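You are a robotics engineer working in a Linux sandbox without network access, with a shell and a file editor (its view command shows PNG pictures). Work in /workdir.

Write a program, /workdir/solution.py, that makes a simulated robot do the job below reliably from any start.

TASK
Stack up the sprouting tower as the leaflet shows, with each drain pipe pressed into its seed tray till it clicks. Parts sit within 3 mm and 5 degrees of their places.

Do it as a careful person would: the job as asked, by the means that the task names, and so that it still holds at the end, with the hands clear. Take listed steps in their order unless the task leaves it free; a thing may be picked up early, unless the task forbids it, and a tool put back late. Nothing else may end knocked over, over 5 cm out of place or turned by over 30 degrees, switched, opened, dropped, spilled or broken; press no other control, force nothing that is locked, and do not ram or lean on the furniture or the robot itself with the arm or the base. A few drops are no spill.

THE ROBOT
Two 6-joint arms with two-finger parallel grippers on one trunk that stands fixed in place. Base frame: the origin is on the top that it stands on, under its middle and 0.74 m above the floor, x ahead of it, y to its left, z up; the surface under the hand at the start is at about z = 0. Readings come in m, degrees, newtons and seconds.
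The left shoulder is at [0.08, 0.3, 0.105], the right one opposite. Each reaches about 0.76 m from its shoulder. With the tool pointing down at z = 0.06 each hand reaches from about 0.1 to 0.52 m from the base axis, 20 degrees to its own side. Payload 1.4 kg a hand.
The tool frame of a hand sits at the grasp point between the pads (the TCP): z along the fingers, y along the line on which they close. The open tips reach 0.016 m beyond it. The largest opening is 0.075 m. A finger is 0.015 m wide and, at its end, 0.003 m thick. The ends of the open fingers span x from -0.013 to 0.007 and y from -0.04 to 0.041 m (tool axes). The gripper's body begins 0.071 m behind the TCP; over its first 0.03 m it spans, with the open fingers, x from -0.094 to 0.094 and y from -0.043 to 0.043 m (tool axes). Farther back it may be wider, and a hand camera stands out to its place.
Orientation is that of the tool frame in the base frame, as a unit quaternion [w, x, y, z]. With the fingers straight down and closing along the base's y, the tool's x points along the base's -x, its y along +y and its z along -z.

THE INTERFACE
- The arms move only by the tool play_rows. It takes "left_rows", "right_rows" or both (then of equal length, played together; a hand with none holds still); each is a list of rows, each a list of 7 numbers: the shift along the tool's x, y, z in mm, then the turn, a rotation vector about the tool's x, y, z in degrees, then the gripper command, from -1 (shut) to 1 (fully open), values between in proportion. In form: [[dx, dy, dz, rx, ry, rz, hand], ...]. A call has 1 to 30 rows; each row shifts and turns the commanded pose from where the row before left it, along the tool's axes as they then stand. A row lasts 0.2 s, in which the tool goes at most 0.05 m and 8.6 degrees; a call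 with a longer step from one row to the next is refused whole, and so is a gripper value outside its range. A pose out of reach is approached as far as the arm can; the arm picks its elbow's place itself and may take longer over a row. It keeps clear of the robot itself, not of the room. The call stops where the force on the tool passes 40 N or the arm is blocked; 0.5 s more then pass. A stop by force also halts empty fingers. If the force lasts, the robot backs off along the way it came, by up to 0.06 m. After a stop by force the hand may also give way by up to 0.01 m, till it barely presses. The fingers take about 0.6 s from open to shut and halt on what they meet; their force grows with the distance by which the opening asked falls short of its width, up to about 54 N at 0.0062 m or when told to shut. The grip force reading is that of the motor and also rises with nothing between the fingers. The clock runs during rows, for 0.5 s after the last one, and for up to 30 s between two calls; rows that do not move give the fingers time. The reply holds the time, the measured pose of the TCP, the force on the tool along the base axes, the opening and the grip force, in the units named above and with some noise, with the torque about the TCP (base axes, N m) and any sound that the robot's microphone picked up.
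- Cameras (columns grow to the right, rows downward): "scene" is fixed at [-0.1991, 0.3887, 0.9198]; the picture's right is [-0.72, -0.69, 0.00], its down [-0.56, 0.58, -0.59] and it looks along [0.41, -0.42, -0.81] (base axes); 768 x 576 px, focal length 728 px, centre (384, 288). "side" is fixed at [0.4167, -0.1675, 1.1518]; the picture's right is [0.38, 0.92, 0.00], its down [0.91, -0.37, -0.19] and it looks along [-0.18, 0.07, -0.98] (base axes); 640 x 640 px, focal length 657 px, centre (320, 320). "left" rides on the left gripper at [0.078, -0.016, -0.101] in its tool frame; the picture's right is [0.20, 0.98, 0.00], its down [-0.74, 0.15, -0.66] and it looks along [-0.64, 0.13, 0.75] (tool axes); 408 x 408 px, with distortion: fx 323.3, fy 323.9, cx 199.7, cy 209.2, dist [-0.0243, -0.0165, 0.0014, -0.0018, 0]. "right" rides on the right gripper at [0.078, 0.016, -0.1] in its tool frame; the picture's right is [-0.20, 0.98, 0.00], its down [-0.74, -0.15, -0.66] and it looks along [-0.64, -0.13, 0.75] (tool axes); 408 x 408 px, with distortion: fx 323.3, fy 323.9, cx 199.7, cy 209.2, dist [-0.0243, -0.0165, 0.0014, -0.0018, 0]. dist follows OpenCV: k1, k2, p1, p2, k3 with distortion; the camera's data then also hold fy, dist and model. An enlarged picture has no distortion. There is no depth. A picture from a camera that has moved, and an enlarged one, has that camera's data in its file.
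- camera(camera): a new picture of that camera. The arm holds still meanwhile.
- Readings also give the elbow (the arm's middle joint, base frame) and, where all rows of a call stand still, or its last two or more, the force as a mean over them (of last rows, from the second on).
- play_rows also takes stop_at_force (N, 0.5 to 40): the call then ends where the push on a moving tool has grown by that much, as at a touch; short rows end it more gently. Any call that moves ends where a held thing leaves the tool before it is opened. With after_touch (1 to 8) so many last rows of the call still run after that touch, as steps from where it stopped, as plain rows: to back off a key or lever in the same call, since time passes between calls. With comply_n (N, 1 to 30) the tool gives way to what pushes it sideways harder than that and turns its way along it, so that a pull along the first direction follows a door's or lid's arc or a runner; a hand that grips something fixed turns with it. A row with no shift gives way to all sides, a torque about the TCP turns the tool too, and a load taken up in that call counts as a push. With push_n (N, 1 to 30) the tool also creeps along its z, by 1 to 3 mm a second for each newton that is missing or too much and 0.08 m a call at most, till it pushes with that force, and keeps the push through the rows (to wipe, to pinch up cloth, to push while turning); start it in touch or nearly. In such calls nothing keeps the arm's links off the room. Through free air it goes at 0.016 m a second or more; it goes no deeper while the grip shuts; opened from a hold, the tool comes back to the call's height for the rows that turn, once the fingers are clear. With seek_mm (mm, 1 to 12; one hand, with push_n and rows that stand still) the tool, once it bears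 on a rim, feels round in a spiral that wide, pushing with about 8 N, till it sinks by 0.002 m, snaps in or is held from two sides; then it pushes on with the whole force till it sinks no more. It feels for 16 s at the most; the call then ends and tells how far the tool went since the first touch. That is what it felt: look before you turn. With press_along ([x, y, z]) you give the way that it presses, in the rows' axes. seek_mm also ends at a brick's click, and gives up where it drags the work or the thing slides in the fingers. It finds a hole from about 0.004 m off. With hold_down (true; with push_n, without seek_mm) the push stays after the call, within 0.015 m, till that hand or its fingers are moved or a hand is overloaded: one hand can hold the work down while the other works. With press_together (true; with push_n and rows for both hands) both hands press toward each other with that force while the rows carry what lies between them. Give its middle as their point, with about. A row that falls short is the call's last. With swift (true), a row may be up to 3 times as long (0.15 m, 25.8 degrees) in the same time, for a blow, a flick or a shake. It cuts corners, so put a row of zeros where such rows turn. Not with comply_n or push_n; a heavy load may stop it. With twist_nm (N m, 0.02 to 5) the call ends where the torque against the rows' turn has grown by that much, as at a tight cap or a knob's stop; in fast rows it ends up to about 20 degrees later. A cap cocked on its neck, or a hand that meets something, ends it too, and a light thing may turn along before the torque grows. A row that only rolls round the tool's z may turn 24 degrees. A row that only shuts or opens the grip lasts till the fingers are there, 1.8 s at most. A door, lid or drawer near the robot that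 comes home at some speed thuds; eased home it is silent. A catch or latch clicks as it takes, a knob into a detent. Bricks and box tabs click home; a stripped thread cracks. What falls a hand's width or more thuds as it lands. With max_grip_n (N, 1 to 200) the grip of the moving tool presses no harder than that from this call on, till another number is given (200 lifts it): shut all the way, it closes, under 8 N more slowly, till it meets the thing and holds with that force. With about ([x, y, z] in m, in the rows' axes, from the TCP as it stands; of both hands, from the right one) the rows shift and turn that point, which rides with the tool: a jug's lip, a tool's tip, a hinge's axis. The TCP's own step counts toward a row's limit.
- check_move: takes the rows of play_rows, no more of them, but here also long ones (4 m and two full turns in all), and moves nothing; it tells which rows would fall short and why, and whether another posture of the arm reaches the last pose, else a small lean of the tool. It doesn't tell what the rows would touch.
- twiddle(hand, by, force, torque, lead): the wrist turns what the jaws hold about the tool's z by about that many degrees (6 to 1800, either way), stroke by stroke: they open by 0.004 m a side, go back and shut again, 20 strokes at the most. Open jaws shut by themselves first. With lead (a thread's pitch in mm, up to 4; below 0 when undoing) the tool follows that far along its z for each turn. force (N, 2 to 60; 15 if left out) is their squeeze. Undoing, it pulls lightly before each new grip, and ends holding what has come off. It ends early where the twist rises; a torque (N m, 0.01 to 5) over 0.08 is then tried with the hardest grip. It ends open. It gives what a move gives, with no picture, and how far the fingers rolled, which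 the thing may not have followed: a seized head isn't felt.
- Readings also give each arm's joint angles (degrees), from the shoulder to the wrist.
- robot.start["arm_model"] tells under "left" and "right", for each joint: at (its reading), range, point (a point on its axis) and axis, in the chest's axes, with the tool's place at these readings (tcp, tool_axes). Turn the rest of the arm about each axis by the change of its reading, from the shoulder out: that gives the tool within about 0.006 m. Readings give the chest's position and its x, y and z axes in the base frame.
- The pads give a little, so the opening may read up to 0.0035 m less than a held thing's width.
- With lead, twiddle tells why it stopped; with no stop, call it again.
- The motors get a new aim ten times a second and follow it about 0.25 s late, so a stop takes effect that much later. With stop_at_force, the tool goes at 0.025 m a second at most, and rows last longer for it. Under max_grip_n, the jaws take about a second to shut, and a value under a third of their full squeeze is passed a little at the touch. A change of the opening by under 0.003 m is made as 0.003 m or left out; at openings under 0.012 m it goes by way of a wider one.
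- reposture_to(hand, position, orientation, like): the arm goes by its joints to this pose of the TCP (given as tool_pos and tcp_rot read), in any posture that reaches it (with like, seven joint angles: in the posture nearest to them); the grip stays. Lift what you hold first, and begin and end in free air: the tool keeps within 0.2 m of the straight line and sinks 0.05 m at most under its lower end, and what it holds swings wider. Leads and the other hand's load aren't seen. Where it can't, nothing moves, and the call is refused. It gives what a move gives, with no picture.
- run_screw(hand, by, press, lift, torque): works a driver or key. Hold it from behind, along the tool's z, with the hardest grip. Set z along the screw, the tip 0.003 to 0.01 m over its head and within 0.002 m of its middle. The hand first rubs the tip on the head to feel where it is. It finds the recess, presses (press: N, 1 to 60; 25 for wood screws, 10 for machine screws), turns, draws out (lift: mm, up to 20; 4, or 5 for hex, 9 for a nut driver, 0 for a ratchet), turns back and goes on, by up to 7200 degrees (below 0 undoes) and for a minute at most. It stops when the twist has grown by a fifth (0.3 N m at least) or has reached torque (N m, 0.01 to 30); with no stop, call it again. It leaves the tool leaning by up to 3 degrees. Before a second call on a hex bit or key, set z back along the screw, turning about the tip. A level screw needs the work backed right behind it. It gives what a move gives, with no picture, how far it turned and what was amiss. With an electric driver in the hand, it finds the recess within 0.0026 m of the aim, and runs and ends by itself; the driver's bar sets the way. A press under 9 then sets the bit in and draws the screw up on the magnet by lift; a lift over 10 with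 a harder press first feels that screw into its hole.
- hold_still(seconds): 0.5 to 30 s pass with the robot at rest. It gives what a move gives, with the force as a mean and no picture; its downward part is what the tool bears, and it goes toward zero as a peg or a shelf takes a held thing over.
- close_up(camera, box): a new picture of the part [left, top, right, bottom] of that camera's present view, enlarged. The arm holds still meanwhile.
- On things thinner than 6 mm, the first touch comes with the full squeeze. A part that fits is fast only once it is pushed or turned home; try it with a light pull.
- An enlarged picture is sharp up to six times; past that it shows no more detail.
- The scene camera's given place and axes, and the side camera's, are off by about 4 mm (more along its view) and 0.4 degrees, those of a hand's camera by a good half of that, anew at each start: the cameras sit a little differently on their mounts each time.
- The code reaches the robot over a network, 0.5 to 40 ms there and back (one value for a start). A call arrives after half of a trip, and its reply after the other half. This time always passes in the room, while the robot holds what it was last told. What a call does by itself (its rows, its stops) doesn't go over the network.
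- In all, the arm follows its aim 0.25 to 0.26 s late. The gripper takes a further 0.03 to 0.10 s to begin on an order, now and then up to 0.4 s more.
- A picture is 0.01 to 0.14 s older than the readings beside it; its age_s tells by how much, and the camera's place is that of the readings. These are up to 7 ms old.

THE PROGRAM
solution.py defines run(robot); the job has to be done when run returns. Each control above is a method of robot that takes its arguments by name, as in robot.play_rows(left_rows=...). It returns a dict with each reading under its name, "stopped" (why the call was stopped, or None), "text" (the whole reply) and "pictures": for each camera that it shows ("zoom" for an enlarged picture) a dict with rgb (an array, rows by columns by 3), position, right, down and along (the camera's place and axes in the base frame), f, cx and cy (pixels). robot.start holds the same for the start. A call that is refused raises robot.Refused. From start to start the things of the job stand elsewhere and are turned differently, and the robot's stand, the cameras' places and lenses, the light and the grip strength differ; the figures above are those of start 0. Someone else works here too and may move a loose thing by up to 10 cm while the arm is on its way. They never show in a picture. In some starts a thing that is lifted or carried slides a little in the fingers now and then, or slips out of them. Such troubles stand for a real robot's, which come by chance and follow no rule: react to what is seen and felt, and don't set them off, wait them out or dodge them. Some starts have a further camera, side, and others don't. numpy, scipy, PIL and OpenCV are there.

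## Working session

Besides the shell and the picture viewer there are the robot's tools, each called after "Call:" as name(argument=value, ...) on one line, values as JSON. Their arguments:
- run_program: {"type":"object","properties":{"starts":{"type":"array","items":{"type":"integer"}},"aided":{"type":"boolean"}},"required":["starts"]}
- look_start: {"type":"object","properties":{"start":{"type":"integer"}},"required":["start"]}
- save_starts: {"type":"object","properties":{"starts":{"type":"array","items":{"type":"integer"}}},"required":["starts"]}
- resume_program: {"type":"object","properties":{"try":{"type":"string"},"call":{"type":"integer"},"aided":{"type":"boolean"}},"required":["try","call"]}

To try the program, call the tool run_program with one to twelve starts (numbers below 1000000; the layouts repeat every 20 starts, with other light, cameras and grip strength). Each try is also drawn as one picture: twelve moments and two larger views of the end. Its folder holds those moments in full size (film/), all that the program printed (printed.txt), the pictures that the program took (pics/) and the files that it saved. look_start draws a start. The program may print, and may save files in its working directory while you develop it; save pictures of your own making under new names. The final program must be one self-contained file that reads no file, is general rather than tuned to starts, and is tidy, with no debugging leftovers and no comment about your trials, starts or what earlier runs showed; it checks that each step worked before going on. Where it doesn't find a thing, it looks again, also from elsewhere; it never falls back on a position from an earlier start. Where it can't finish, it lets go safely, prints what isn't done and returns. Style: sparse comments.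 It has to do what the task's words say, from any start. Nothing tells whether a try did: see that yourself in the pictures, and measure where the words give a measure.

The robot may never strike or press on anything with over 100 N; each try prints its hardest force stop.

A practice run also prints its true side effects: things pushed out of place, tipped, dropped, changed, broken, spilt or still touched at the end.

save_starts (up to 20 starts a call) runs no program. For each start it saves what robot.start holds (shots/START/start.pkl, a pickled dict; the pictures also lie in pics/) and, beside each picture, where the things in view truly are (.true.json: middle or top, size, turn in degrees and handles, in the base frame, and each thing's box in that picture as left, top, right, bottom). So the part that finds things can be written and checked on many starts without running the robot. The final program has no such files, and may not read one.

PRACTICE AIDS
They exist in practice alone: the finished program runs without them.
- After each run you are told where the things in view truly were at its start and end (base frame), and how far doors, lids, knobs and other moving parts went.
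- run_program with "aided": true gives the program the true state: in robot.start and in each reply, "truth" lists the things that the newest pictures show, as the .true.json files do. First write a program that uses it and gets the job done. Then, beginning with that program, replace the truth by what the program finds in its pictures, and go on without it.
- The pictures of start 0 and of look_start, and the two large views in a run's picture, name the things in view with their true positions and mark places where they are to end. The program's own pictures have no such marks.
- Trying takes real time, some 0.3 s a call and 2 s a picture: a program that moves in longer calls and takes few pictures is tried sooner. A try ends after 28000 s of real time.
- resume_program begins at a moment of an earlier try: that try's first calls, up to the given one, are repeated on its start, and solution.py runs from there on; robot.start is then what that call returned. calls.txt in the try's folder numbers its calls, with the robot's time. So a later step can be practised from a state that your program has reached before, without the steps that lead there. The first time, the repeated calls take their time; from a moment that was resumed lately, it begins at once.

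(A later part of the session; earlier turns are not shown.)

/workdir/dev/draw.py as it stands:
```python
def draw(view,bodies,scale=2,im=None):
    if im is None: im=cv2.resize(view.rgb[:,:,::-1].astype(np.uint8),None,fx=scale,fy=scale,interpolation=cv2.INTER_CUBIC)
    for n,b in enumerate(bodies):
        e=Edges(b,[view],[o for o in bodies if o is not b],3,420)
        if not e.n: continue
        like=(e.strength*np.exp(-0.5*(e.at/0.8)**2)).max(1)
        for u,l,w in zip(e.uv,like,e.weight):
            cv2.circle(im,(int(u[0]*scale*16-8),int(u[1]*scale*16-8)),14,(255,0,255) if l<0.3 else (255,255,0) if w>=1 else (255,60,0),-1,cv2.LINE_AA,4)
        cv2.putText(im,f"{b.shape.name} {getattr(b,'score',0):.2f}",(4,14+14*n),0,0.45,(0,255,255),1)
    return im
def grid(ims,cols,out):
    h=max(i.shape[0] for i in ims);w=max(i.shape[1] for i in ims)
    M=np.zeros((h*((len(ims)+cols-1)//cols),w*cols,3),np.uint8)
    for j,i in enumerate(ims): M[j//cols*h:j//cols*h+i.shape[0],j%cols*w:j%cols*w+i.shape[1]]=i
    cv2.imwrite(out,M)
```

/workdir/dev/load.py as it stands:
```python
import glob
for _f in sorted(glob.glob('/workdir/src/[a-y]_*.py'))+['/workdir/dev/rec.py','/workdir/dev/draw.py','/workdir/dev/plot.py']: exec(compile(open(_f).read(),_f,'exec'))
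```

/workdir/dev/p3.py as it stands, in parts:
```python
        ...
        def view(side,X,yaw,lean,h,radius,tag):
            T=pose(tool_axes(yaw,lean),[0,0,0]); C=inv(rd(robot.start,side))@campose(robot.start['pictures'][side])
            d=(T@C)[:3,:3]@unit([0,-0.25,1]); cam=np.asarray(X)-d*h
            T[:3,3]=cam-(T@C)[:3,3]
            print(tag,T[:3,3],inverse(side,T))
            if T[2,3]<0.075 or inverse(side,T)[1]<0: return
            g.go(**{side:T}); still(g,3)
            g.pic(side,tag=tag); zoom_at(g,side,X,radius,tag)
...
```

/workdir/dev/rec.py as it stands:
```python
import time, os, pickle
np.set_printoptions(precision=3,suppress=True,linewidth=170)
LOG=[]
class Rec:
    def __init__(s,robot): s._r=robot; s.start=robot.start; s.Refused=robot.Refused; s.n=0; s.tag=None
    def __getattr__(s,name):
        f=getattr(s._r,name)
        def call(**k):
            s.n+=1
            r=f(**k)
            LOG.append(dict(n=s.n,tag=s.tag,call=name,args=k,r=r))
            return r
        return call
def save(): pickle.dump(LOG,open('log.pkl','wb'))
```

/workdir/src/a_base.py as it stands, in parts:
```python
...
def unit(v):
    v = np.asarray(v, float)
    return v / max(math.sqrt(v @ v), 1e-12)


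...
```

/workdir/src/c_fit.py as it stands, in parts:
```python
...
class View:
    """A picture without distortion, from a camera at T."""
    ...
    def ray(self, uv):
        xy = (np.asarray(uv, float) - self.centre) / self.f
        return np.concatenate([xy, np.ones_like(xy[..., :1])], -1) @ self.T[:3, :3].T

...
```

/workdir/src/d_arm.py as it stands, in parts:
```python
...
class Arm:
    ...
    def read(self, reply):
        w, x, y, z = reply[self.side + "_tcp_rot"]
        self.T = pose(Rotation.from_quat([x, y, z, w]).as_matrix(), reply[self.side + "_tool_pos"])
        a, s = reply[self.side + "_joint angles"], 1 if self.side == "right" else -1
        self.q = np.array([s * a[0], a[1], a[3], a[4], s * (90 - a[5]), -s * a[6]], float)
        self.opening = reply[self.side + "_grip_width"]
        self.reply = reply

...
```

Call:
run_program(starts=[21,24,25,26,27,30,31,34,35,37])

```text
start 21: the program ran to its end; ended at 41 s after 41 calls; force stops 0; side effects: none; picture: runs/007_start21/film.png
truly, at the start (base frame, m): sprouter basin middle [0.286, -0.124, 0.023], turned -90.0 degrees; seed tray middle [0.248, 0.21, 0.031], turned -18.0 degrees; seed mesh middle [0.411, -0.3, 0.017], turned -90.0 degrees; siphon bell middle [0.281, 0.089, 0.022], turned -176.0 degrees; seed tray middle [0.496, 0.255, 0.029], turned -10.0 degrees; seed mesh middle [0.39, -0.453, 0.017], turned -174.0 degrees; siphon bell middle [0.202, 0.085, 0.013], turned 79.0 degrees; seed tray middle [0.437, 0.043, 0.032], turned -90.0 degrees; seed mesh middle [0.224, -0.516, 0.016], turned 57.0 degrees; siphon bell middle [0.272, -0.009, 0.022], turned 148.0 degrees; sprouter lid middle [0.223, -0.294, 0.024], turned -54.0 degrees; drain pipe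 middle [0.35, 0.031, 0.015], turned 156.0 degrees; drain pipe middle [0.287, 0.052, 0.015], turned 149.0 degrees; drain pipe middle [0.32, -0.001, 0.022], turned -90.0 degrees; sprouting tower mesh board middle [0.339, -0.372, 0.004], turned -90.0 degrees; sprouting tower tray board middle [0.365, 0.115, 0.009], turned -90.0 degrees
truly, at the end (base frame, m): sprouter basin middle [0.286, -0.124, 0.023], turned -90.0 degrees; seed tray middle [0.248, 0.21, 0.031], turned -18.0 degrees; seed mesh middle [0.411, -0.3, 0.017], turned -90.0 degrees; siphon bell middle [0.281, 0.089, 0.022], turned -176.0 degrees; seed tray middle [0.496, 0.255, 0.029], turned -10.0 degrees; seed mesh middle [0.39, -0.453, 0.017], turned -174.0 degrees; siphon bell middle [0.202, 0.085, 0.013], turned 79.0 degrees; seed tray middle [0.437, 0.043, 0.032], turned -90.0 degrees; seed mesh middle [0.224, -0.516, 0.016], turned 57.0 degrees; siphon bell middle [0.272, -0.009, 0.022], turned 148.0 degrees; sprouter lid middle [0.223, -0.294, 0.024], turned -54.0 degrees; drain pipe middle [0.35, 0.031, 0.015], turned 156.0 degrees; drain pipe middle [0.287, 0.052, 0.015], turned 149.0 degrees; drain pipe middle [0.32, -0.001, 0.022], turned -90.0 degrees; pepper relish jar middle [0.097, 0.535, 0.022], turned -99.0 degrees; berry jam jar middle [0.179, 0.535, 0.022], turned -81.0 degrees

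start 24: the program ran to its end; ended at 42 s after 41 calls; force stops 0; side effects: none; picture: runs/007_start24/film.png
truly, at the start (base frame, m): sprouter basin middle [0.318, -0.132, 0.023], turned -29.0 degrees; seed tray middle [0.306, 0.222, 0.032], turned -174.0 degrees; seed mesh middle [0.397, -0.296, 0.017], turned -88.0 degrees; siphon bell middle [0.26, 0.087, 0.022], turned -90.0 degrees; seed tray middle [0.49, 0.214, 0.03], turned -62.0 degrees; seed mesh middle [0.423, -0.475, 0.017], turned -58.0 degrees; siphon bell middle [0.26, 0.043, 0.022], turned -90.0 degrees; seed tray middle [0.437, 0.043, 0.032], turned -90.0 degrees; seed mesh middle [0.248, -0.514, 0.016], turned 83.0 degrees; siphon bell middle [0.26, -0.001, 0.022], turned -90.0 degrees; sprouter lid middle [0.236, -0.324, 0.024], turned -162.0 degrees; drain pipe middle [0.222, 0.051, 0.01], turned 151.0 degrees; drain pipe middle [0.335, 0.133, 0.015], turned 131.0 degrees; drain pipe middle [0.32, -0.001, 0.022], turned -90.0 degrees; sprouting tower mesh board middle [0.327, -0.37, 0.004], turned -88.0 degrees; sprouting tower tray board middle [0.365, 0.115, 0.009], turned -90.0 degrees
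truly, at the end (base frame, m): sprouter basin middle [0.318, -0.132, 0.023], turned -29.0 degrees; seed tray middle [0.306, 0.222, 0.032], turned -174.0 degrees; seed mesh middle [0.397, -0.296, 0.017], turned -88.0 degrees; siphon bell middle [0.26, 0.087, 0.022], turned -90.0 degrees; seed tray middle [0.49, 0.214, 0.03], turned -62.0 degrees; seed mesh middle [0.423, -0.475, 0.017], turned -58.0 degrees; siphon bell middle [0.26, 0.043, 0.022], turned -90.0 degrees; seed tray middle [0.437, 0.043, 0.032], turned -90.0 degrees; seed mesh middle [0.248, -0.514, 0.016], turned 83.0 degrees; siphon bell middle [0.26, -0.001, 0.022], turned -90.0 degrees; sprouter lid middle [0.236, -0.324, 0.024], turned -162.0 degrees; drain pipe middle [0.222, 0.051, 0.01], turned 151.0 degrees; drain pipe middle [0.335, 0.133, 0.015], turned 131.0 degrees; drain pipe middle [0.32, -0.001, 0.022], turned -90.0 degrees; sprouting tower mesh board middle [0.327, -0.37, 0.004], turned -88.0 degrees

start 25: the program ran to its end; ended at 42 s after 41 calls; force stops 0; side effects: none; picture: runs/007_start25/film.png
truly, at the start (base frame, m): sprouter basin middle [0.365, -0.12, 0.023], turned -42.0 degrees; seed tray middle [0.266, 0.244, 0.03], turned -78.0 degrees; seed mesh middle [0.407, -0.302, 0.017], turned -88.0 degrees; siphon bell middle [0.293, 0.105, 0.022], turned 75.0 degrees; seed tray middle [0.473, 0.193, 0.032], turned -96.0 degrees; seed mesh middle [0.461, -0.496, 0.017], turned 39.0 degrees; siphon bell middle [0.26, 0.043, 0.022], turned -90.0 degrees; seed tray middle [0.437, 0.043, 0.032], turned -90.0 degrees; seed mesh middle [0.266, -0.47, 0.017], turned 88.0 degrees; siphon bell middle [0.26, -0.001, 0.022], turned -90.0 degrees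; sprouter lid middle [0.23, -0.315, 0.024], turned -12.0 degrees; drain pipe middle [0.337, 0.08, 0.015], turned -34.0 degrees; drain pipe middle [0.202, 0.153, 0.007], turned -117.0 degrees; drain pipe middle [0.348, 0.119, 0.015], turned -88.0 degrees; sprouting tower mesh board middle [0.338, -0.377, 0.004], turned -88.0 degrees; sprouting tower tray board middle [0.365, 0.115, 0.009], turned -90.0 degrees
truly, at the end (base frame, m): sprouter basin middle [0.365, -0.12, 0.023], turned -42.0 degrees; seed tray middle [0.266, 0.244, 0.03], turned -78.0 degrees; seed mesh middle [0.407, -0.302, 0.017], turned -88.0 degrees; siphon bell middle [0.293, 0.105, 0.022], turned 75.0 degrees; seed tray middle [0.473, 0.193, 0.032], turned -96.0 degrees; seed mesh middle [0.461, -0.496, 0.017], turned 39.0 degrees; siphon bell middle [0.26, 0.043, 0.022], turned -90.0 degrees; seed tray middle [0.437, 0.043, 0.032], turned -90.0 degrees; seed mesh middle [0.266, -0.47, 0.017], turned 88.0 degrees; siphon bell middle [0.26, -0.001, 0.022], turned -90.0 degrees; sprouter lid middle [0.23, -0.315, 0.024], turned -12.0 degrees; drain pipe middle [0.337, 0.08, 0.015], turned -34.0 degrees; drain pipe middle [0.202, 0.153, 0.007], turned -117.0 degrees; drain pipe middle [0.348, 0.119, 0.015], turned -88.0 degrees; berry jam jar middle [0.179, 0.535, 0.022], turned -81.0 degrees; address label middle [0.3, 0.54, 0.075], turned -90.0 degrees

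start 26: the program ran to its end; ended at 41 s after 41 calls; force stops 0; side effects: none; picture: runs/007_start26/film.png
truly, at the start (base frame, m): sprouter basin middle [0.295, -0.127, 0.023], turned -82.0 degrees; seed tray middle [0.299, 0.228, 0.032], turned -111.0 degrees; seed mesh middle [0.437, -0.303, 0.017], turned -90.0 degrees; siphon bell middle [0.239, 0.092, 0.022], turned -157.0 degrees; seed tray middle [0.496, 0.225, 0.029], turned 162.0 degrees; seed mesh middle [0.477, -0.459, 0.017], turned 145.0 degrees; siphon bell middle [0.26, 0.043, 0.022], turned -90.0 degrees; seed tray middle [0.437, 0.043, 0.032], turned -90.0 degrees; seed mesh middle [0.278, -0.513, 0.017], turned -47.0 degrees; siphon bell middle [0.26, -0.001, 0.022], turned -90.0 degrees; sprouter lid middle [0.283, -0.344, 0.024], turned -106.0 degrees; drain pipe middle [0.32, 0.087, 0.022], turned -90.0 degrees; drain pipe middle [0.32, 0.043, 0.022], turned -90.0 degrees; drain pipe middle [0.351, -0.009, 0.015], turned -32.0 degrees; sprouting tower mesh board middle [0.365, -0.375, 0.004], turned -90.0 degrees; sprouting tower tray board middle [0.365, 0.115, 0.009], turned -90.0 degrees
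truly, at the end (base frame, m): sprouter basin middle [0.295, -0.127, 0.023], turned -82.0 degrees; seed tray middle [0.299, 0.228, 0.032], turned -111.0 degrees; seed mesh middle [0.437, -0.303, 0.017], turned -90.0 degrees; siphon bell middle [0.239, 0.092, 0.022], turned -157.0 degrees; seed tray middle [0.496, 0.225, 0.029], turned 162.0 degrees; seed mesh middle [0.477, -0.459, 0.017], turned 145.0 degrees; siphon bell middle [0.26, 0.043, 0.022], turned -90.0 degrees; seed tray middle [0.437, 0.043, 0.032], turned -90.0 degrees; seed mesh middle [0.278, -0.513, 0.017], turned -47.0 degrees; siphon bell middle [0.26, -0.001, 0.022], turned -90.0 degrees; sprouter lid middle [0.283, -0.344, 0.024], turned -106.0 degrees; drain pipe middle [0.32, 0.087, 0.022], turned -90.0 degrees; drain pipe middle [0.32, 0.043, 0.022], turned -90.0 degrees; drain pipe middle [0.351, -0.009, 0.015], turned -32.0 degrees; berry jam jar middle [0.179, 0.535, 0.022], turned -81.0 degrees; label feeder middle [0.326, 0.54, 0.038], turned -90.0 degrees

start 27: the program ran to its end; ended at 41 s after 41 calls; force stops 0; side effects: none; picture: runs/007_start27/film.png
truly, at the start (base frame, m): sprouter basin middle [0.339, -0.11, 0.023], turned -88.0 degrees; seed tray middle [0.27, 0.186, 0.032], turned -107.0 degrees; seed mesh middle [0.423, -0.293, 0.017], turned -87.0 degrees; siphon bell middle [0.26, 0.087, 0.022], turned -90.0 degrees; seed tray middle [0.476, 0.223, 0.03], turned -64.0 degrees; seed mesh middle [0.428, -0.467, 0.017], turned -91.0 degrees; siphon bell middle [0.26, 0.043, 0.022], turned -90.0 degrees; seed tray middle [0.437, 0.043, 0.032], turned -90.0 degrees; seed mesh middle [0.238, -0.491, 0.017], turned -104.0 degrees; siphon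 bell middle [0.196, 0.065, 0.013], turned 82.0 degrees; sprouter lid middle [0.28, -0.3, 0.024], turned -87.0 degrees; drain pipe middle [0.32, 0.087, 0.022], turned -90.0 degrees; drain pipe middle [0.337, 0.032, 0.015], turned -62.0 degrees; drain pipe middle [0.32, -0.001, 0.022], turned -90.0 degrees; sprouting tower mesh board middle [0.355, -0.368, 0.004], turned -87.0 degrees; sprouting tower tray board middle [0.365, 0.115, 0.009], turned -90.0 degrees
truly, at the end (base frame, m): sprouter basin middle [0.339, -0.11, 0.023], turned -88.0 degrees; seed tray middle [0.27, 0.186, 0.032], turned -107.0 degrees; seed mesh middle [0.423, -0.293, 0.017], turned -87.0 degrees; siphon bell middle [0.26, 0.087, 0.022], turned -90.0 degrees; seed tray middle [0.476, 0.223, 0.03], turned -64.0 degrees; seed mesh middle [0.428, -0.467, 0.017], turned -91.0 degrees; siphon bell middle [0.26, 0.043, 0.022], turned -90.0 degrees; seed tray middle [0.437, 0.043, 0.032], turned -90.0 degrees; seed mesh middle [0.238, -0.491, 0.017], turned -104.0 degrees; siphon bell middle [0.196, 0.065, 0.013], turned 82.0 degrees; sprouter lid middle [0.28, -0.3, 0.024], turned -87.0 degrees; drain pipe middle [0.32, 0.087, 0.022], turned -90.0 degrees; drain pipe middle [0.337, 0.032, 0.015], turned -62.0 degrees; drain pipe middle [0.32, -0.001, 0.022], turned -90.0 degrees; sprouting tower mesh board middle [0.355, -0.368, 0.004], turned -87.0 degrees

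start 30: the program ran to its end; ended at 41 s after 41 calls; force stops 0; side effects: none; picture: runs/007_start30/film.png
truly, at the start (base frame, m): sprouter basin middle [0.321, -0.118, 0.023], turned 58.0 degrees; seed tray middle [0.232, 0.251, 0.029], turned -159.0 degrees; seed mesh middle [0.437, -0.303, 0.017], turned -90.0 degrees; siphon bell middle [0.276, 0.11, 0.022], turned -133.0 degrees; seed tray middle [0.492, 0.23, 0.029], turned 133.0 degrees; seed mesh middle [0.488, -0.491, 0.017], turned 162.0 degrees; siphon bell middle [0.26, 0.043, 0.022], turned -90.0 degrees; seed tray middle [0.437, 0.043, 0.032], turned -90.0 degrees; seed mesh middle [0.283, -0.504, 0.017], turned 38.0 degrees; siphon bell middle [0.26, -0.001, 0.022], turned -90.0 degrees; sprouter lid middle [0.245, -0.335, 0.024], turned 60.0 degrees; drain pipe middle [0.295, 0.058, 0.015], turned -121.0 degrees; drain pipe middle [0.339, 0.045, 0.015], turned -38.0 degrees; drain pipe middle [0.219, 0.156, 0.012], turned 172.0 degrees; sprouting tower mesh board middle [0.365, -0.375, 0.004], turned -90.0 degrees; sprouting tower tray board middle [0.365, 0.115, 0.009], turned -90.0 degrees
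truly, at the end (base frame, m): sprouter basin middle [0.321, -0.118, 0.023], turned 58.0 degrees; seed tray middle [0.232, 0.251, 0.029], turned -159.0 degrees; seed mesh middle [0.437, -0.303, 0.017], turned -90.0 degrees; siphon bell middle [0.276, 0.11, 0.022], turned -133.0 degrees; seed tray middle [0.492, 0.23, 0.029], turned 133.0 degrees; seed mesh middle [0.488, -0.491, 0.017], turned 162.0 degrees; siphon bell middle [0.26, 0.043, 0.022], turned -90.0 degrees; seed tray middle [0.437, 0.043, 0.032], turned -90.0 degrees; seed mesh middle [0.283, -0.504, 0.017], turned 38.0 degrees; siphon bell middle [0.26, -0.001, 0.022], turned -90.0 degrees; sprouter lid middle [0.245, -0.335, 0.024], turned 60.0 degrees; drain pipe middle [0.295, 0.058, 0.015], turned -121.0 degrees; drain pipe middle [0.339, 0.045, 0.015], turned -38.0 degrees; drain pipe middle [0.219, 0.156, 0.012], turned 172.0 degrees; pepper relish jar middle [0.097, 0.535, 0.022], turned -99.0 degrees; berry jam jar middle [0.179, 0.535, 0.022], turned -81.0 degrees

start 31: the program ran to its end; ended at 42 s after 41 calls; force stops 0; side effects: none; picture: runs/007_start31/film.png
truly, at the start (base frame, m): sprouter basin middle [0.318, -0.169, 0.023], turned 111.0 degrees; seed tray middle [0.247, 0.199, 0.032], turned 9.0 degrees; seed mesh middle [0.384, -0.346, 0.017], turned -92.0 degrees; siphon bell middle [0.23, 0.055, 0.022], turned -81.0 degrees; seed tray middle [0.387, 0.137, 0.032], turned -90.0 degrees; seed mesh middle [0.385, -0.539, 0.017], turned -51.0 degrees; siphon bell middle [0.269, 0.103, 0.022], turned -64.0 degrees; seed tray middle [0.387, -0.007, 0.032], turned -90.0 degrees; seed mesh middle [0.236, -0.485, 0.017], turned -92.0 degrees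; siphon bell middle [0.22, -0.027, 0.022], turned -96.0 degrees; sprouter lid middle [0.24, -0.341, 0.024], turned -92.0 degrees; drain pipe middle [0.294, 0.059, 0.016], turned 129.0 degrees; drain pipe middle [0.17, -0.029, 0.007], turned 152.0 degrees; drain pipe middle [0.288, -0.059, 0.016], turned -142.0 degrees; sprouting tower mesh board middle [0.31, -0.415, 0.004], turned -92.0 degrees; sprouting tower leaflet middle [0.573, -0.178, 0.133], turned -90.0 degrees
truly, at the end (base frame, m): sprouter basin middle [0.318, -0.169, 0.023], turned 111.0 degrees; seed tray middle [0.247, 0.199, 0.032], turned 9.0 degrees; seed mesh middle [0.384, -0.346, 0.017], turned -92.0 degrees; siphon bell middle [0.23, 0.055, 0.022], turned -81.0 degrees; seed tray middle [0.387, 0.137, 0.032], turned -90.0 degrees; seed mesh middle [0.385, -0.539, 0.017], turned -51.0 degrees; siphon bell middle [0.269, 0.103, 0.022], turned -64.0 degrees; seed tray middle [0.387, -0.007, 0.032], turned -90.0 degrees; seed mesh middle [0.236, -0.485, 0.017], turned -92.0 degrees; siphon bell middle [0.22, -0.027, 0.022], turned -96.0 degrees; sprouter lid middle [0.24, -0.341, 0.024], turned -92.0 degrees; drain pipe middle [0.294, 0.059, 0.016], turned 129.0 degrees; drain pipe middle [0.17, -0.029, 0.007], turned 152.0 degrees; drain pipe middle [0.288, -0.059, 0.016], turned -142.0 degrees; berry jam jar middle [0.129, 0.485, 0.022], turned -81.0 degrees; address label middle [0.25, 0.49, 0.075], turned -90.0 degrees

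start 34: the program ran to its end; ended at 43 s after 41 calls; force stops 0; side effects: none; picture: runs/007_start34/film.png
truly, at the start (base frame, m): sprouter basin middle [0.374, -0.069, 0.023], turned 148.0 degrees; seed tray middle [0.258, 0.243, 0.032], turned 89.0 degrees; seed mesh middle [0.437, -0.253, 0.017], turned -90.0 degrees; siphon bell middle [0.26, 0.137, 0.022], turned -90.0 degrees; seed tray middle [0.474, 0.265, 0.031], turned 59.0 degrees; seed mesh middle [0.495, -0.442, 0.017], turned -7.0 degrees; siphon bell middle [0.26, 0.093, 0.022], turned -90.0 degrees; seed tray middle [0.437, 0.093, 0.032], turned -90.0 degrees; seed mesh middle [0.262, -0.47, 0.016], turned -137.0 degrees; siphon bell middle [0.26, 0.049, 0.022], turned -90.0 degrees; sprouter lid middle [0.305, -0.243, 0.024], turned 99.0 degrees; drain pipe middle [0.297, 0.052, 0.015], turned -61.0 degrees; drain pipe middle [0.208, 0.15, 0.012], turned -161.0 degrees; drain pipe middle [0.353, 0.054, 0.015], turned 13.0 degrees; sprouting tower mesh board middle [0.365, -0.325, 0.004], turned -90.0 degrees; sprouting tower tray board middle [0.365, 0.165, 0.009], turned -90.0 degrees
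truly, at the end (base frame, m): sprouter basin middle [0.374, -0.069, 0.023], turned 148.0 degrees; seed tray middle [0.258, 0.243, 0.032], turned 89.0 degrees; seed mesh middle [0.437, -0.253, 0.017], turned -90.0 degrees; siphon bell middle [0.26, 0.137, 0.022], turned -90.0 degrees; seed tray middle [0.474, 0.265, 0.031], turned 59.0 degrees; seed mesh middle [0.495, -0.442, 0.017], turned -7.0 degrees; siphon bell middle [0.26, 0.093, 0.022], turned -90.0 degrees; seed tray middle [0.437, 0.093, 0.032], turned -90.0 degrees; seed mesh middle [0.262, -0.47, 0.016], turned -137.0 degrees; siphon bell middle [0.26, 0.049, 0.022], turned -90.0 degrees; sprouter lid middle [0.305, -0.243, 0.024], turned 99.0 degrees; drain pipe middle [0.297, 0.052, 0.015], turned -61.0 degrees; drain pipe middle [0.208, 0.15, 0.012], turned -161.0 degrees; drain pipe middle [0.353, 0.054, 0.015], turned 13.0 degrees; address label middle [0.3, 0.59, 0.075], turned -90.0 degrees; label feeder middle [0.326, 0.59, 0.038], turned -90.0 degrees

start 35: the program ran to its end; ended at 43 s after 41 calls; force stops 0; side effects: none; picture: runs/007_start35/film.png
truly, at the start (base frame, m): sprouter basin middle [0.359, -0.114, 0.023], turned -86.0 degrees; seed tray middle [0.245, 0.228, 0.03], turned -174.0 degrees; seed mesh middle [0.437, -0.303, 0.017], turned -90.0 degrees; siphon bell middle [0.286, 0.135, 0.022], turned -173.0 degrees; seed tray middle [0.444, 0.254, 0.032], turned -105.0 degrees; seed mesh middle [0.509, -0.457, 0.016], turned 77.0 degrees; siphon bell middle [0.212, 0.041, 0.013], turned -90.0 degrees; seed tray middle [0.437, 0.043, 0.032], turned -90.0 degrees; seed mesh middle [0.234, -0.473, 0.017], turned 90.0 degrees; siphon bell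 middle [0.214, -0.001, 0.013], turned -90.0 degrees; sprouter lid middle [0.259, -0.276, 0.024], turned 60.0 degrees; drain pipe middle [0.345, 0.075, 0.015], turned -26.0 degrees; drain pipe middle [0.448, 0.124, 0.015], turned -51.0 degrees; drain pipe middle [0.397, 0.157, 0.015], turned 74.0 degrees; sprouting tower mesh board middle [0.365, -0.375, 0.004], turned -90.0 degrees; sprouting tower tray board middle [0.365, 0.115, 0.009], turned -90.0 degrees
truly, at the end (base frame, m): sprouter basin middle [0.359, -0.114, 0.023], turned -86.0 degrees; seed tray middle [0.245, 0.228, 0.03], turned -174.0 degrees; seed mesh middle [0.437, -0.303, 0.017], turned -90.0 degrees; siphon bell middle [0.286, 0.135, 0.022], turned -173.0 degrees; seed tray middle [0.444, 0.254, 0.032], turned -105.0 degrees; seed mesh middle [0.509, -0.457, 0.016], turned 77.0 degrees; siphon bell middle [0.212, 0.041, 0.013], turned -90.0 degrees; seed tray middle [0.437, 0.043, 0.032], turned -90.0 degrees; seed mesh middle [0.234, -0.473, 0.017], turned 90.0 degrees; siphon bell middle [0.214, -0.001, 0.013], turned -90.0 degrees; sprouter lid middle [0.259, -0.276, 0.024], turned 60.0 degrees; drain pipe middle [0.345, 0.075, 0.015], turned -26.0 degrees; drain pipe middle [0.448, 0.124, 0.015], turned -51.0 degrees; drain pipe middle [0.397, 0.157, 0.015], turned 74.0 degrees; sprouting tower mesh board middle [0.365, -0.375, 0.004], turned -90.0 degrees

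start 37: the program ran to its end; ended at 42 s after 41 calls; force stops 0; side effects: none; picture: runs/007_start37/film.png
truly, at the start (base frame, m): sprouter basin middle [0.242, -0.172, 0.023], turned 127.0 degrees; seed tray middle [0.231, 0.178, 0.029], turned -56.0 degrees; seed mesh middle [0.437, -0.353, 0.017], turned -90.0 degrees; siphon bell middle [0.275, 0.038, 0.022], turned 69.0 degrees; seed tray middle [0.437, 0.137, 0.032], turned -90.0 degrees; seed mesh middle [0.482, -0.564, 0.017], turned -133.0 degrees; siphon bell middle [0.204, 0.048, 0.013], turned -98.0 degrees; seed tray middle [0.437, -0.007, 0.032], turned -90.0 degrees; seed mesh middle [0.293, -0.497, 0.017], turned -90.0 degrees; siphon bell middle [0.272, -0.045, 0.022], turned -122.0 degrees; sprouter lid middle [0.233, -0.341, 0.024], turned -1.0 degrees; drain pipe middle [0.32, 0.037, 0.022], turned -90.0 degrees; drain pipe middle [0.323, 0.014, 0.015], turned -115.0 degrees; drain pipe middle [0.354, -0.062, 0.015], turned -85.0 degrees; sprouting tower mesh board middle [0.365, -0.425, 0.004], turned -90.0 degrees; label feeder middle [0.326, 0.49, 0.038], turned -90.0 degrees
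truly, at the end (base frame, m): sprouter basin middle [0.242, -0.172, 0.023], turned 127.0 degrees; seed tray middle [0.231, 0.178, 0.029], turned -56.0 degrees; seed mesh middle [0.437, -0.353, 0.017], turned -90.0 degrees; siphon bell middle [0.275, 0.038, 0.022], turned 69.0 degrees; seed tray middle [0.437, 0.137, 0.032], turned -90.0 degrees; seed mesh middle [0.482, -0.564, 0.017], turned -133.0 degrees; siphon bell middle [0.204, 0.048, 0.013], turned -98.0 degrees; seed tray middle [0.437, -0.007, 0.032], turned -90.0 degrees; seed mesh middle [0.293, -0.497, 0.017], turned -90.0 degrees; siphon bell middle [0.272, -0.045, 0.022], turned -122.0 degrees; sprouter lid middle [0.233, -0.341, 0.024], turned -1.0 degrees; drain pipe middle [0.32, 0.037, 0.022], turned -90.0 degrees; drain pipe middle [0.323, 0.014, 0.015], turned -115.0 degrees; drain pipe middle [0.354, -0.062, 0.015], turned -85.0 degrees; address label middle [0.3, 0.49, 0.075], turned -90.0 degrees; label feeder middle [0.326, 0.49, 0.038], turned -90.0 degrees
```

```bash
cd /workdir && cat >> dev/draw.py <<'E'
def logof(run): return pickle.load(open(f'/workdir/runs/{run}/log.pkl','rb'))
def bgr(e,size=None):
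    im=np.ascontiguousarray(e['r']['pictures']['zoom']['rgb'][:,:,::-1])
    return im if size is None else cv2.resize(im,(size,size*im.shape[0]//im.shape[1]),interpolation=cv2.INTER_AREA)
S7=[21,24,25,26,27,30,31,34,35,37]
E
python3 - <<'E'
exec(open('/workdir/dev/load.py').read())
ims=[]
for k in S7[:5]:
    ims+=[bgr(e,200) for e in logof(f'007_start{k}') if e['call']=='close_up' and e['tag'][0]=='tip']
grid(ims,8,'/tmp/m.png')
ims=[]
for k in (21,26,37):
    L=[e for e in logof(f'007_start{k}') if e['call']=='close_up']
    ims+=[bgr(e,400) for e in L if e['tag'][0]=='scene']+[bgr(e,300) for e in L if e['tag'][0]=='hand'][:4]
grid(ims,4,'/tmp/m2.png')
E
```

```text
(no output)
```

View /tmp/m.png

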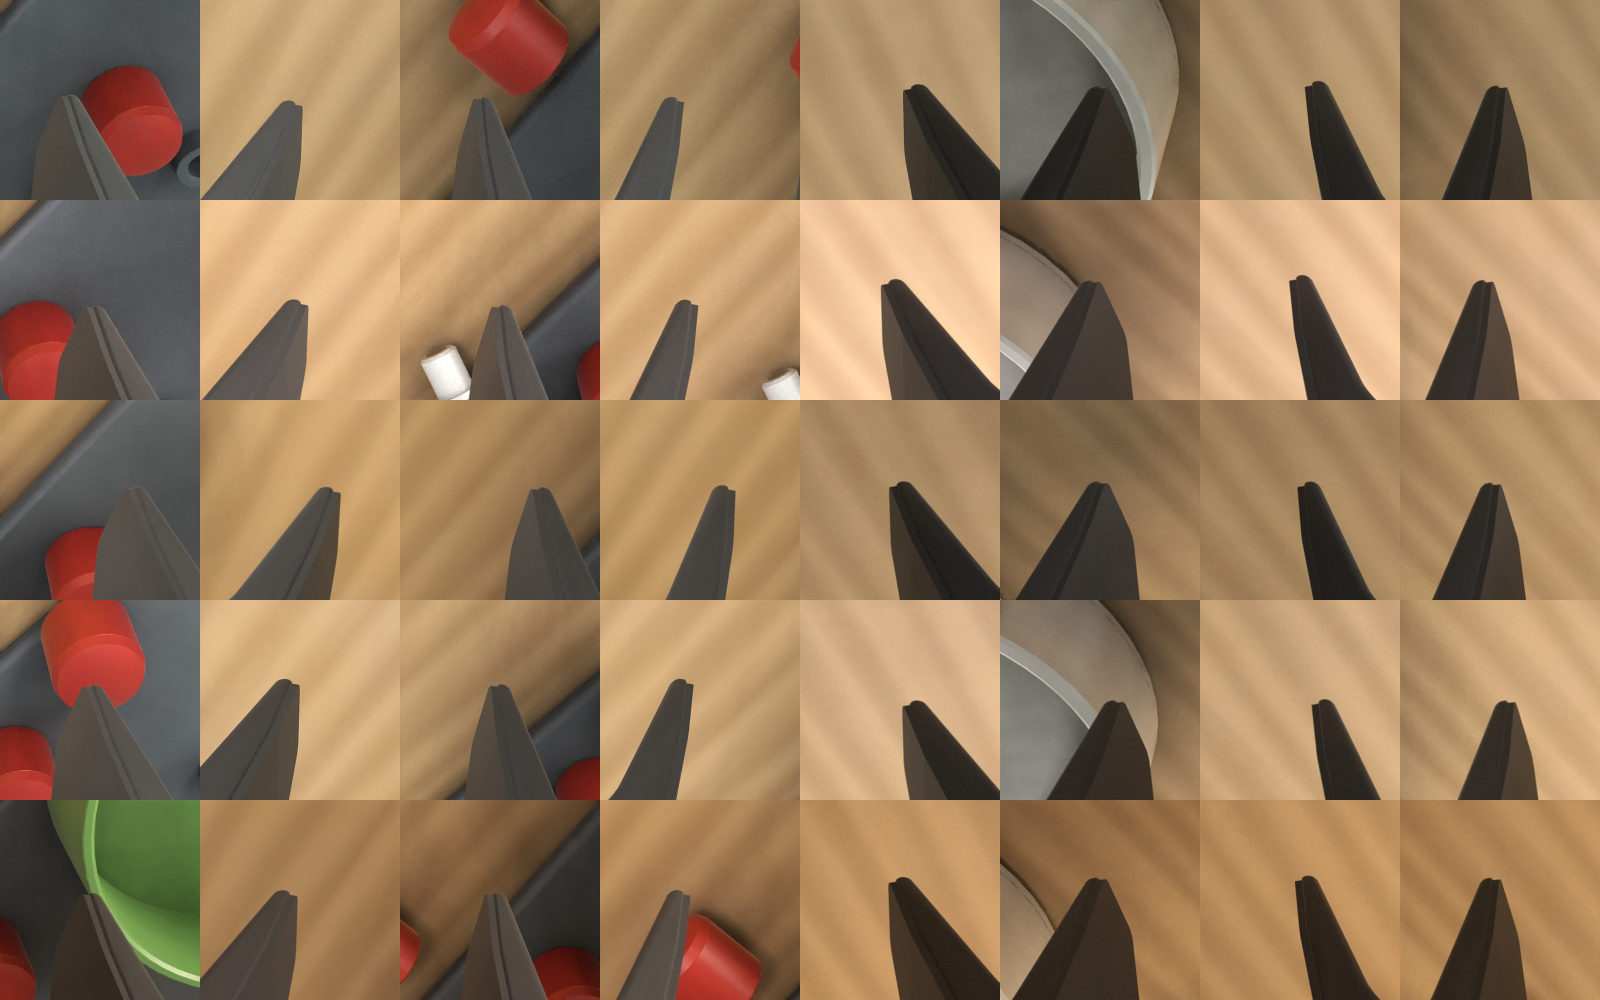

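View /tmp/m2.png

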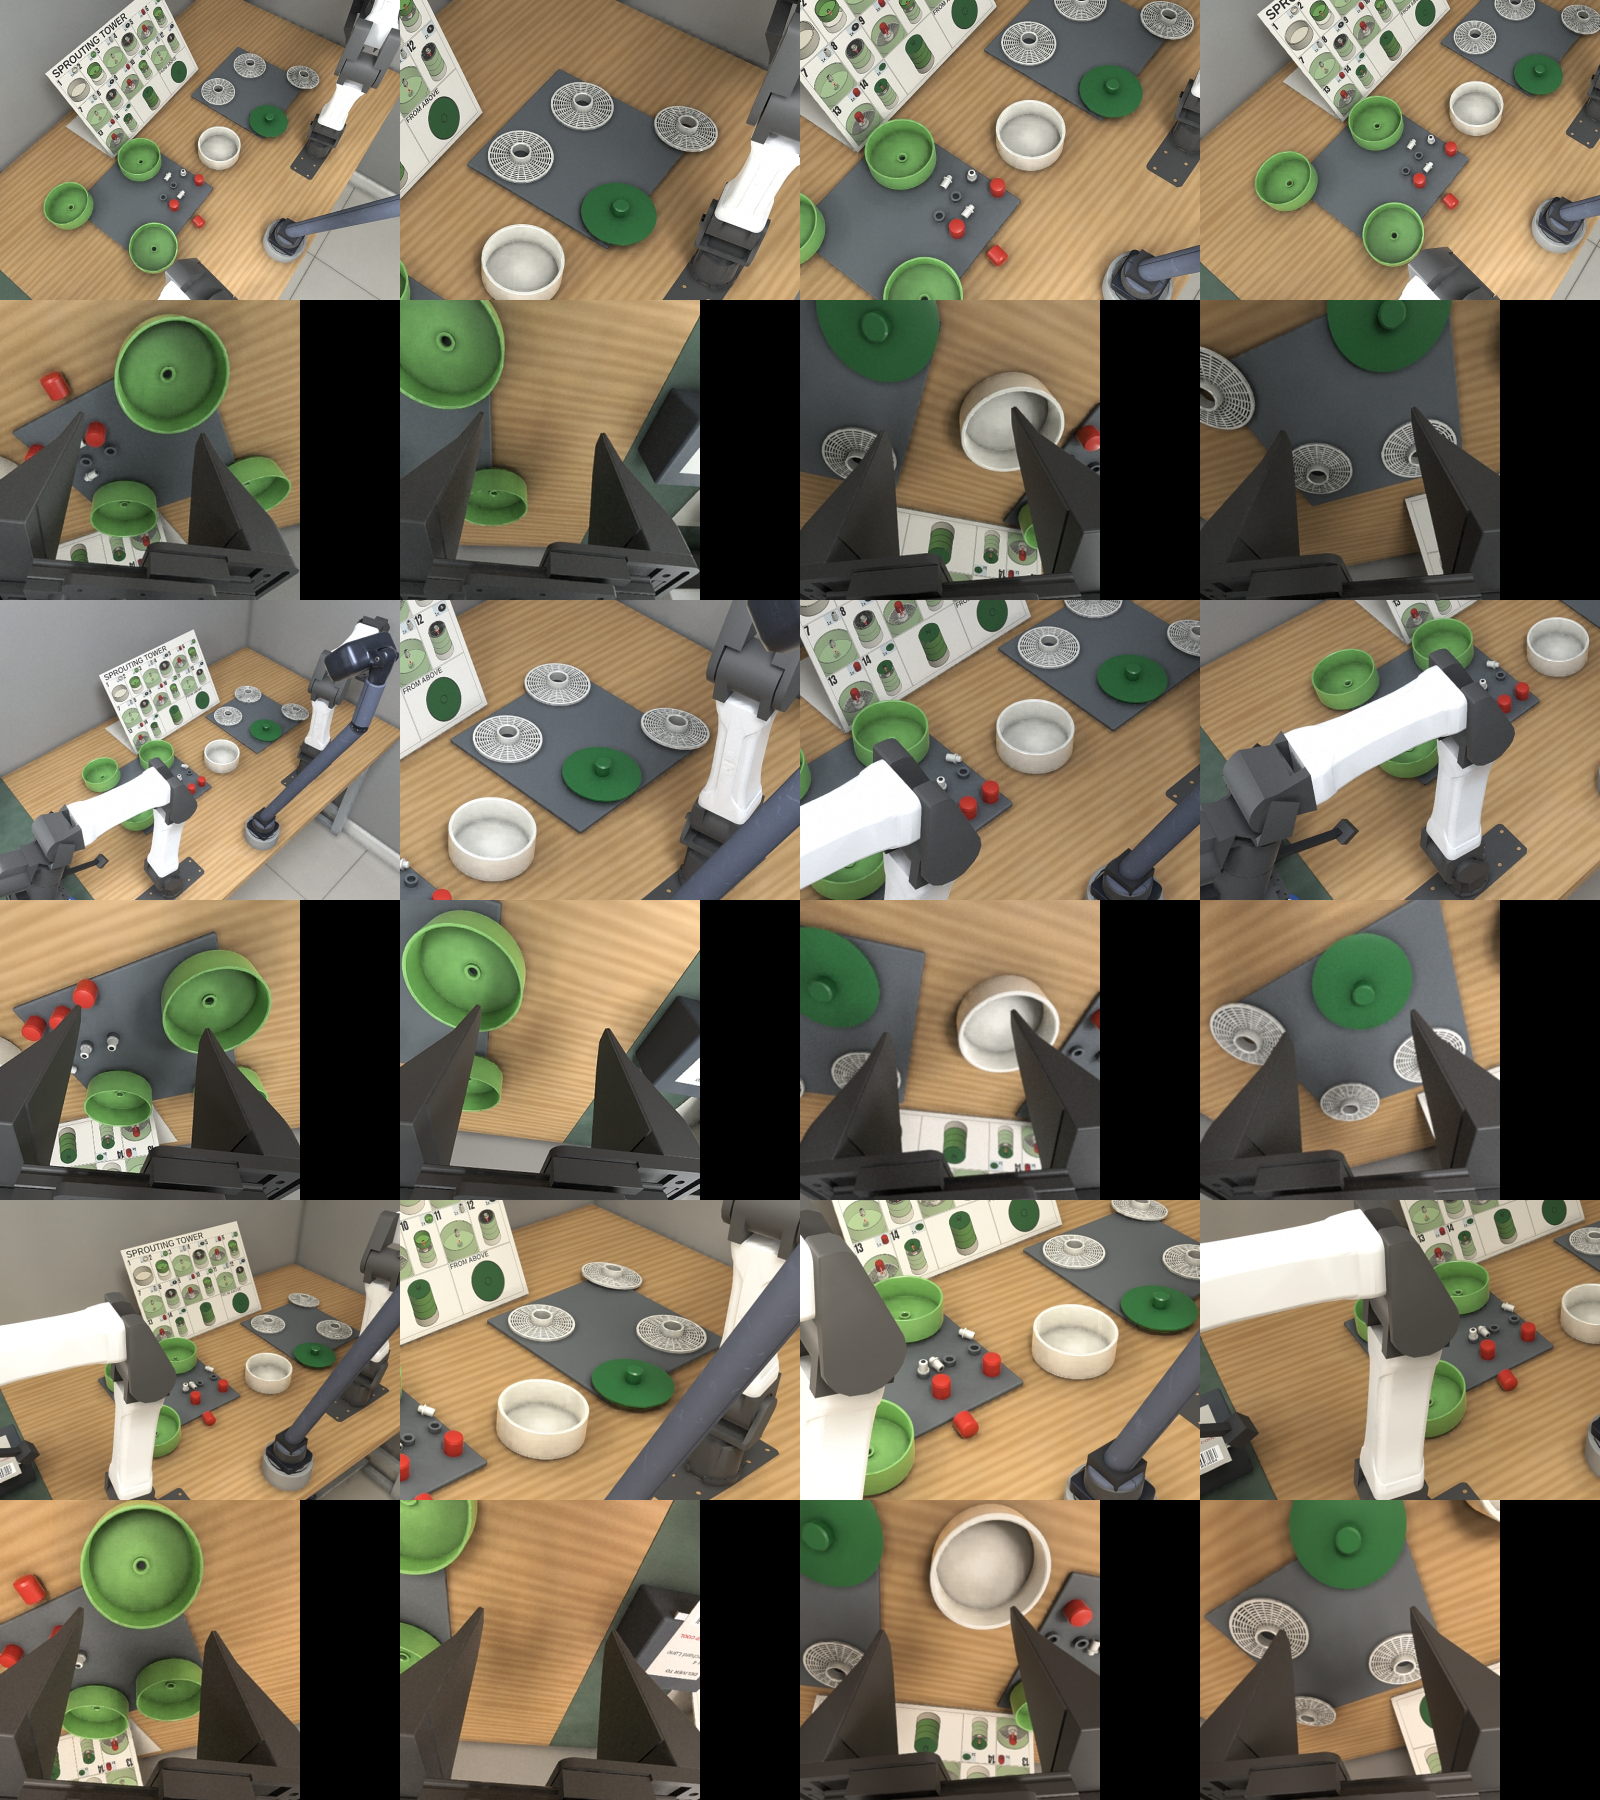

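```bash
cd /workdir && cat > dev/t11.py <<'E'
exec(open('dev/load.py').read())
def fingertip(view):
    red = cv2.GaussianBlur(view.rgb[..., 0], (0, 0), 1.2)
    h, w = red.shape
    back = np.percentile(red[:h // 3, w // 4:-w // 4], 3)
    labels = cv2.connectedComponents((red < 0.72 * back).astype(np.uint8))[1]
    counts = np.bincount(labels[-h // 8:, w // 4:-w // 4].ravel(), minlength=2)
    finger = labels == 1 + counts[1:].argmax()
    rows = np.flatnonzero(finger.any(1))
    mm = view.f * 0.001 / 0.138
    if not len(rows) or not h / 4 < rows[0] < 0.7 * h:
        return None
    band = finger[rows[0] + int(mm):rows[0] + int(2 * mm)]
    width=band.sum(1).mean() / mm
    if not 2 < width < 5: return None
    return np.array([np.nonzero(band)[1].mean() + 0.5, rows[0]]),width
for side in ('left','right'):
  A=[]
  for k in S7:
    rows=[];out=[]
    for e in logof(f'007_start{k}'):
        if e['call']=='close_up' and e['tag'][0]=='tip' and e['tag'][1]==side:
            _,_,s,op,M=e['tag']; v=View(e['r']['pictures']['zoom'],M); r=fingertip(v)
            if r is None: out.append(None); continue
            d=v.ray(r[0]); out.append(round(r[1],1)); rows.append((unit(d),s,op))
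    # unknown: centre c (3), half thickness t
    H=[];b=[]
    for d,s,op in rows:
        P=np.eye(3)-np.outer(d,d); H.append(np.c_[P,P@[0,s,0]]); b.append(P@(M[:3,3]-[0,s*op/2,0]))
    H=np.vstack(H+[[0,0,0,1e-3]]);b=np.concatenate(b+[[1.3e-6]]);x=np.linalg.lstsq(H,b,rcond=None)[0]
    print(side,k,out,x*1e3,np.abs(H@x-b).max().round(5)*1e3,[round(r[2],4) for r in rows]); A.append(x*1e3)
  print(np.mean(A,0),np.std(A,0))
E
python3 dev/t11.py
```

```text
left 21 [None, np.float64(4.0), np.float64(2.3), np.float64(3.4)] [ 0.521 -1.782 21.672  1.74 ] 0.02 [0.0751, 0.0203, 0.0203]
left 24 [None, np.float64(4.2), None, np.float64(3.6)] [ 4.264 -0.57  15.682  1.3  ] 0.09000000000000001 [0.075, 0.0198]
left 25 [None, np.float64(4.1), np.float64(3.8), np.float64(3.6)] [ 8.036  4.519 15.251  1.579] 0.12999999999999998 [0.0749, 0.0205, 0.0205]
left 26 [None, np.float64(4.3), np.float64(2.9), np.float64(3.7)] [12.403  4.077 10.826  6.354] 3.0500000000000003 [0.075, 0.0202, 0.0202]
left 27 [None, np.float64(4.2), None, np.float64(3.6)] [ 5.893 -1.838 15.439  1.3  ] 0.09000000000000001 [0.075, 0.0201]
left 30 [None, np.float64(4.3), None, np.float64(3.7)] [ 8.943 -1.458 16.02   1.3  ] 0.01 [0.0751, 0.0197]
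left 31 [None, np.float64(4.2), None, None] [11.098  1.988  7.419  1.3  ] 0.0 [0.0749]
left 34 [None, np.float64(4.2), None, np.float64(3.6)] [ 4.596 -2.104 16.858  1.3  ] 0.0 [0.075, 0.0197]
left 35 [None, np.float64(4.3), None, np.float64(3.7)] [ 8.555 -1.242 12.69   1.3  ] 0.01 [0.075, 0.0195]
left 37 [None, np.float64(4.3), None, np.float64(3.7)] [ 8.714  0.545 12.037  1.3  ] 0.01 [0.075, 0.0197]
[ 7.302  0.214 14.389  1.877] [3.343 2.362 3.674 1.499]
right 21 [np.float64(4.4), np.float64(4.1), np.float64(3.7), np.float64(3.7)] [ 8.213  1.461 13.716  1.604] 0.04 [0.0751, 0.0751, 0.0196, 0.0196]
right 24 [np.float64(4.3), np.float64(2.6), np.float64(3.6), np.float64(3.7)] [ 8.525 -0.771 15.578  1.506] 0.15 [0.075, 0.075, 0.0201, 0.0201]
right 25 [np.float64(4.2), np.float64(4.0), np.float64(3.6), np.float64(3.7)] [ 7.117  0.143 16.484  1.55 ] 0.1 [0.0749, 0.0749, 0.0205, 0.0205]
right 26 [np.float64(4.2), None, np.float64(3.6), np.float64(3.6)] [ 4.311  1.533 15.708  1.591] 0.02 [0.075, 0.0199, 0.0199]
right 27 [np.float64(4.2), None, np.float64(3.6), np.float64(3.7)] [ 8.018 -0.019 16.506  1.565] 0.030000000000000002 [0.075, 0.0204, 0.0204]
right 30 [np.float64(4.1), None, np.float64(3.6), np.float64(3.7)] [ 6.28  -1.065 18.251  1.631] 0.01 [0.0751, 0.02, 0.02]
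right 31 [np.float64(4.1), None, None, None] [11.154 -1.008  7.196  1.3  ] 0.0 [0.0749]
right 34 [np.float64(4.4), np.float64(4.2), np.float64(3.7), np.float64(3.8)] [ 8.652 -0.199 11.423  1.552] 0.030000000000000002 [0.075, 0.075, 0.0197, 0.0197]
right 35 [np.float64(4.2), np.float64(4.0), np.float64(3.6), np.float64(3.7)] [ 6.628  1.381 17.729  1.636] 0.09000000000000001 [0.075, 0.075, 0.0198, 0.0198]
right 37 [np.float64(4.4), np.float64(2.4), np.float64(3.7), np.float64(3.7)] [ 8.802  1.106 12.006  1.381] 0.13999999999999999 [0.075, 0.075, 0.0206, 0.0206]
[ 7.77   0.256 14.46   1.532] [1.733 0.988 3.236 0.104]
```

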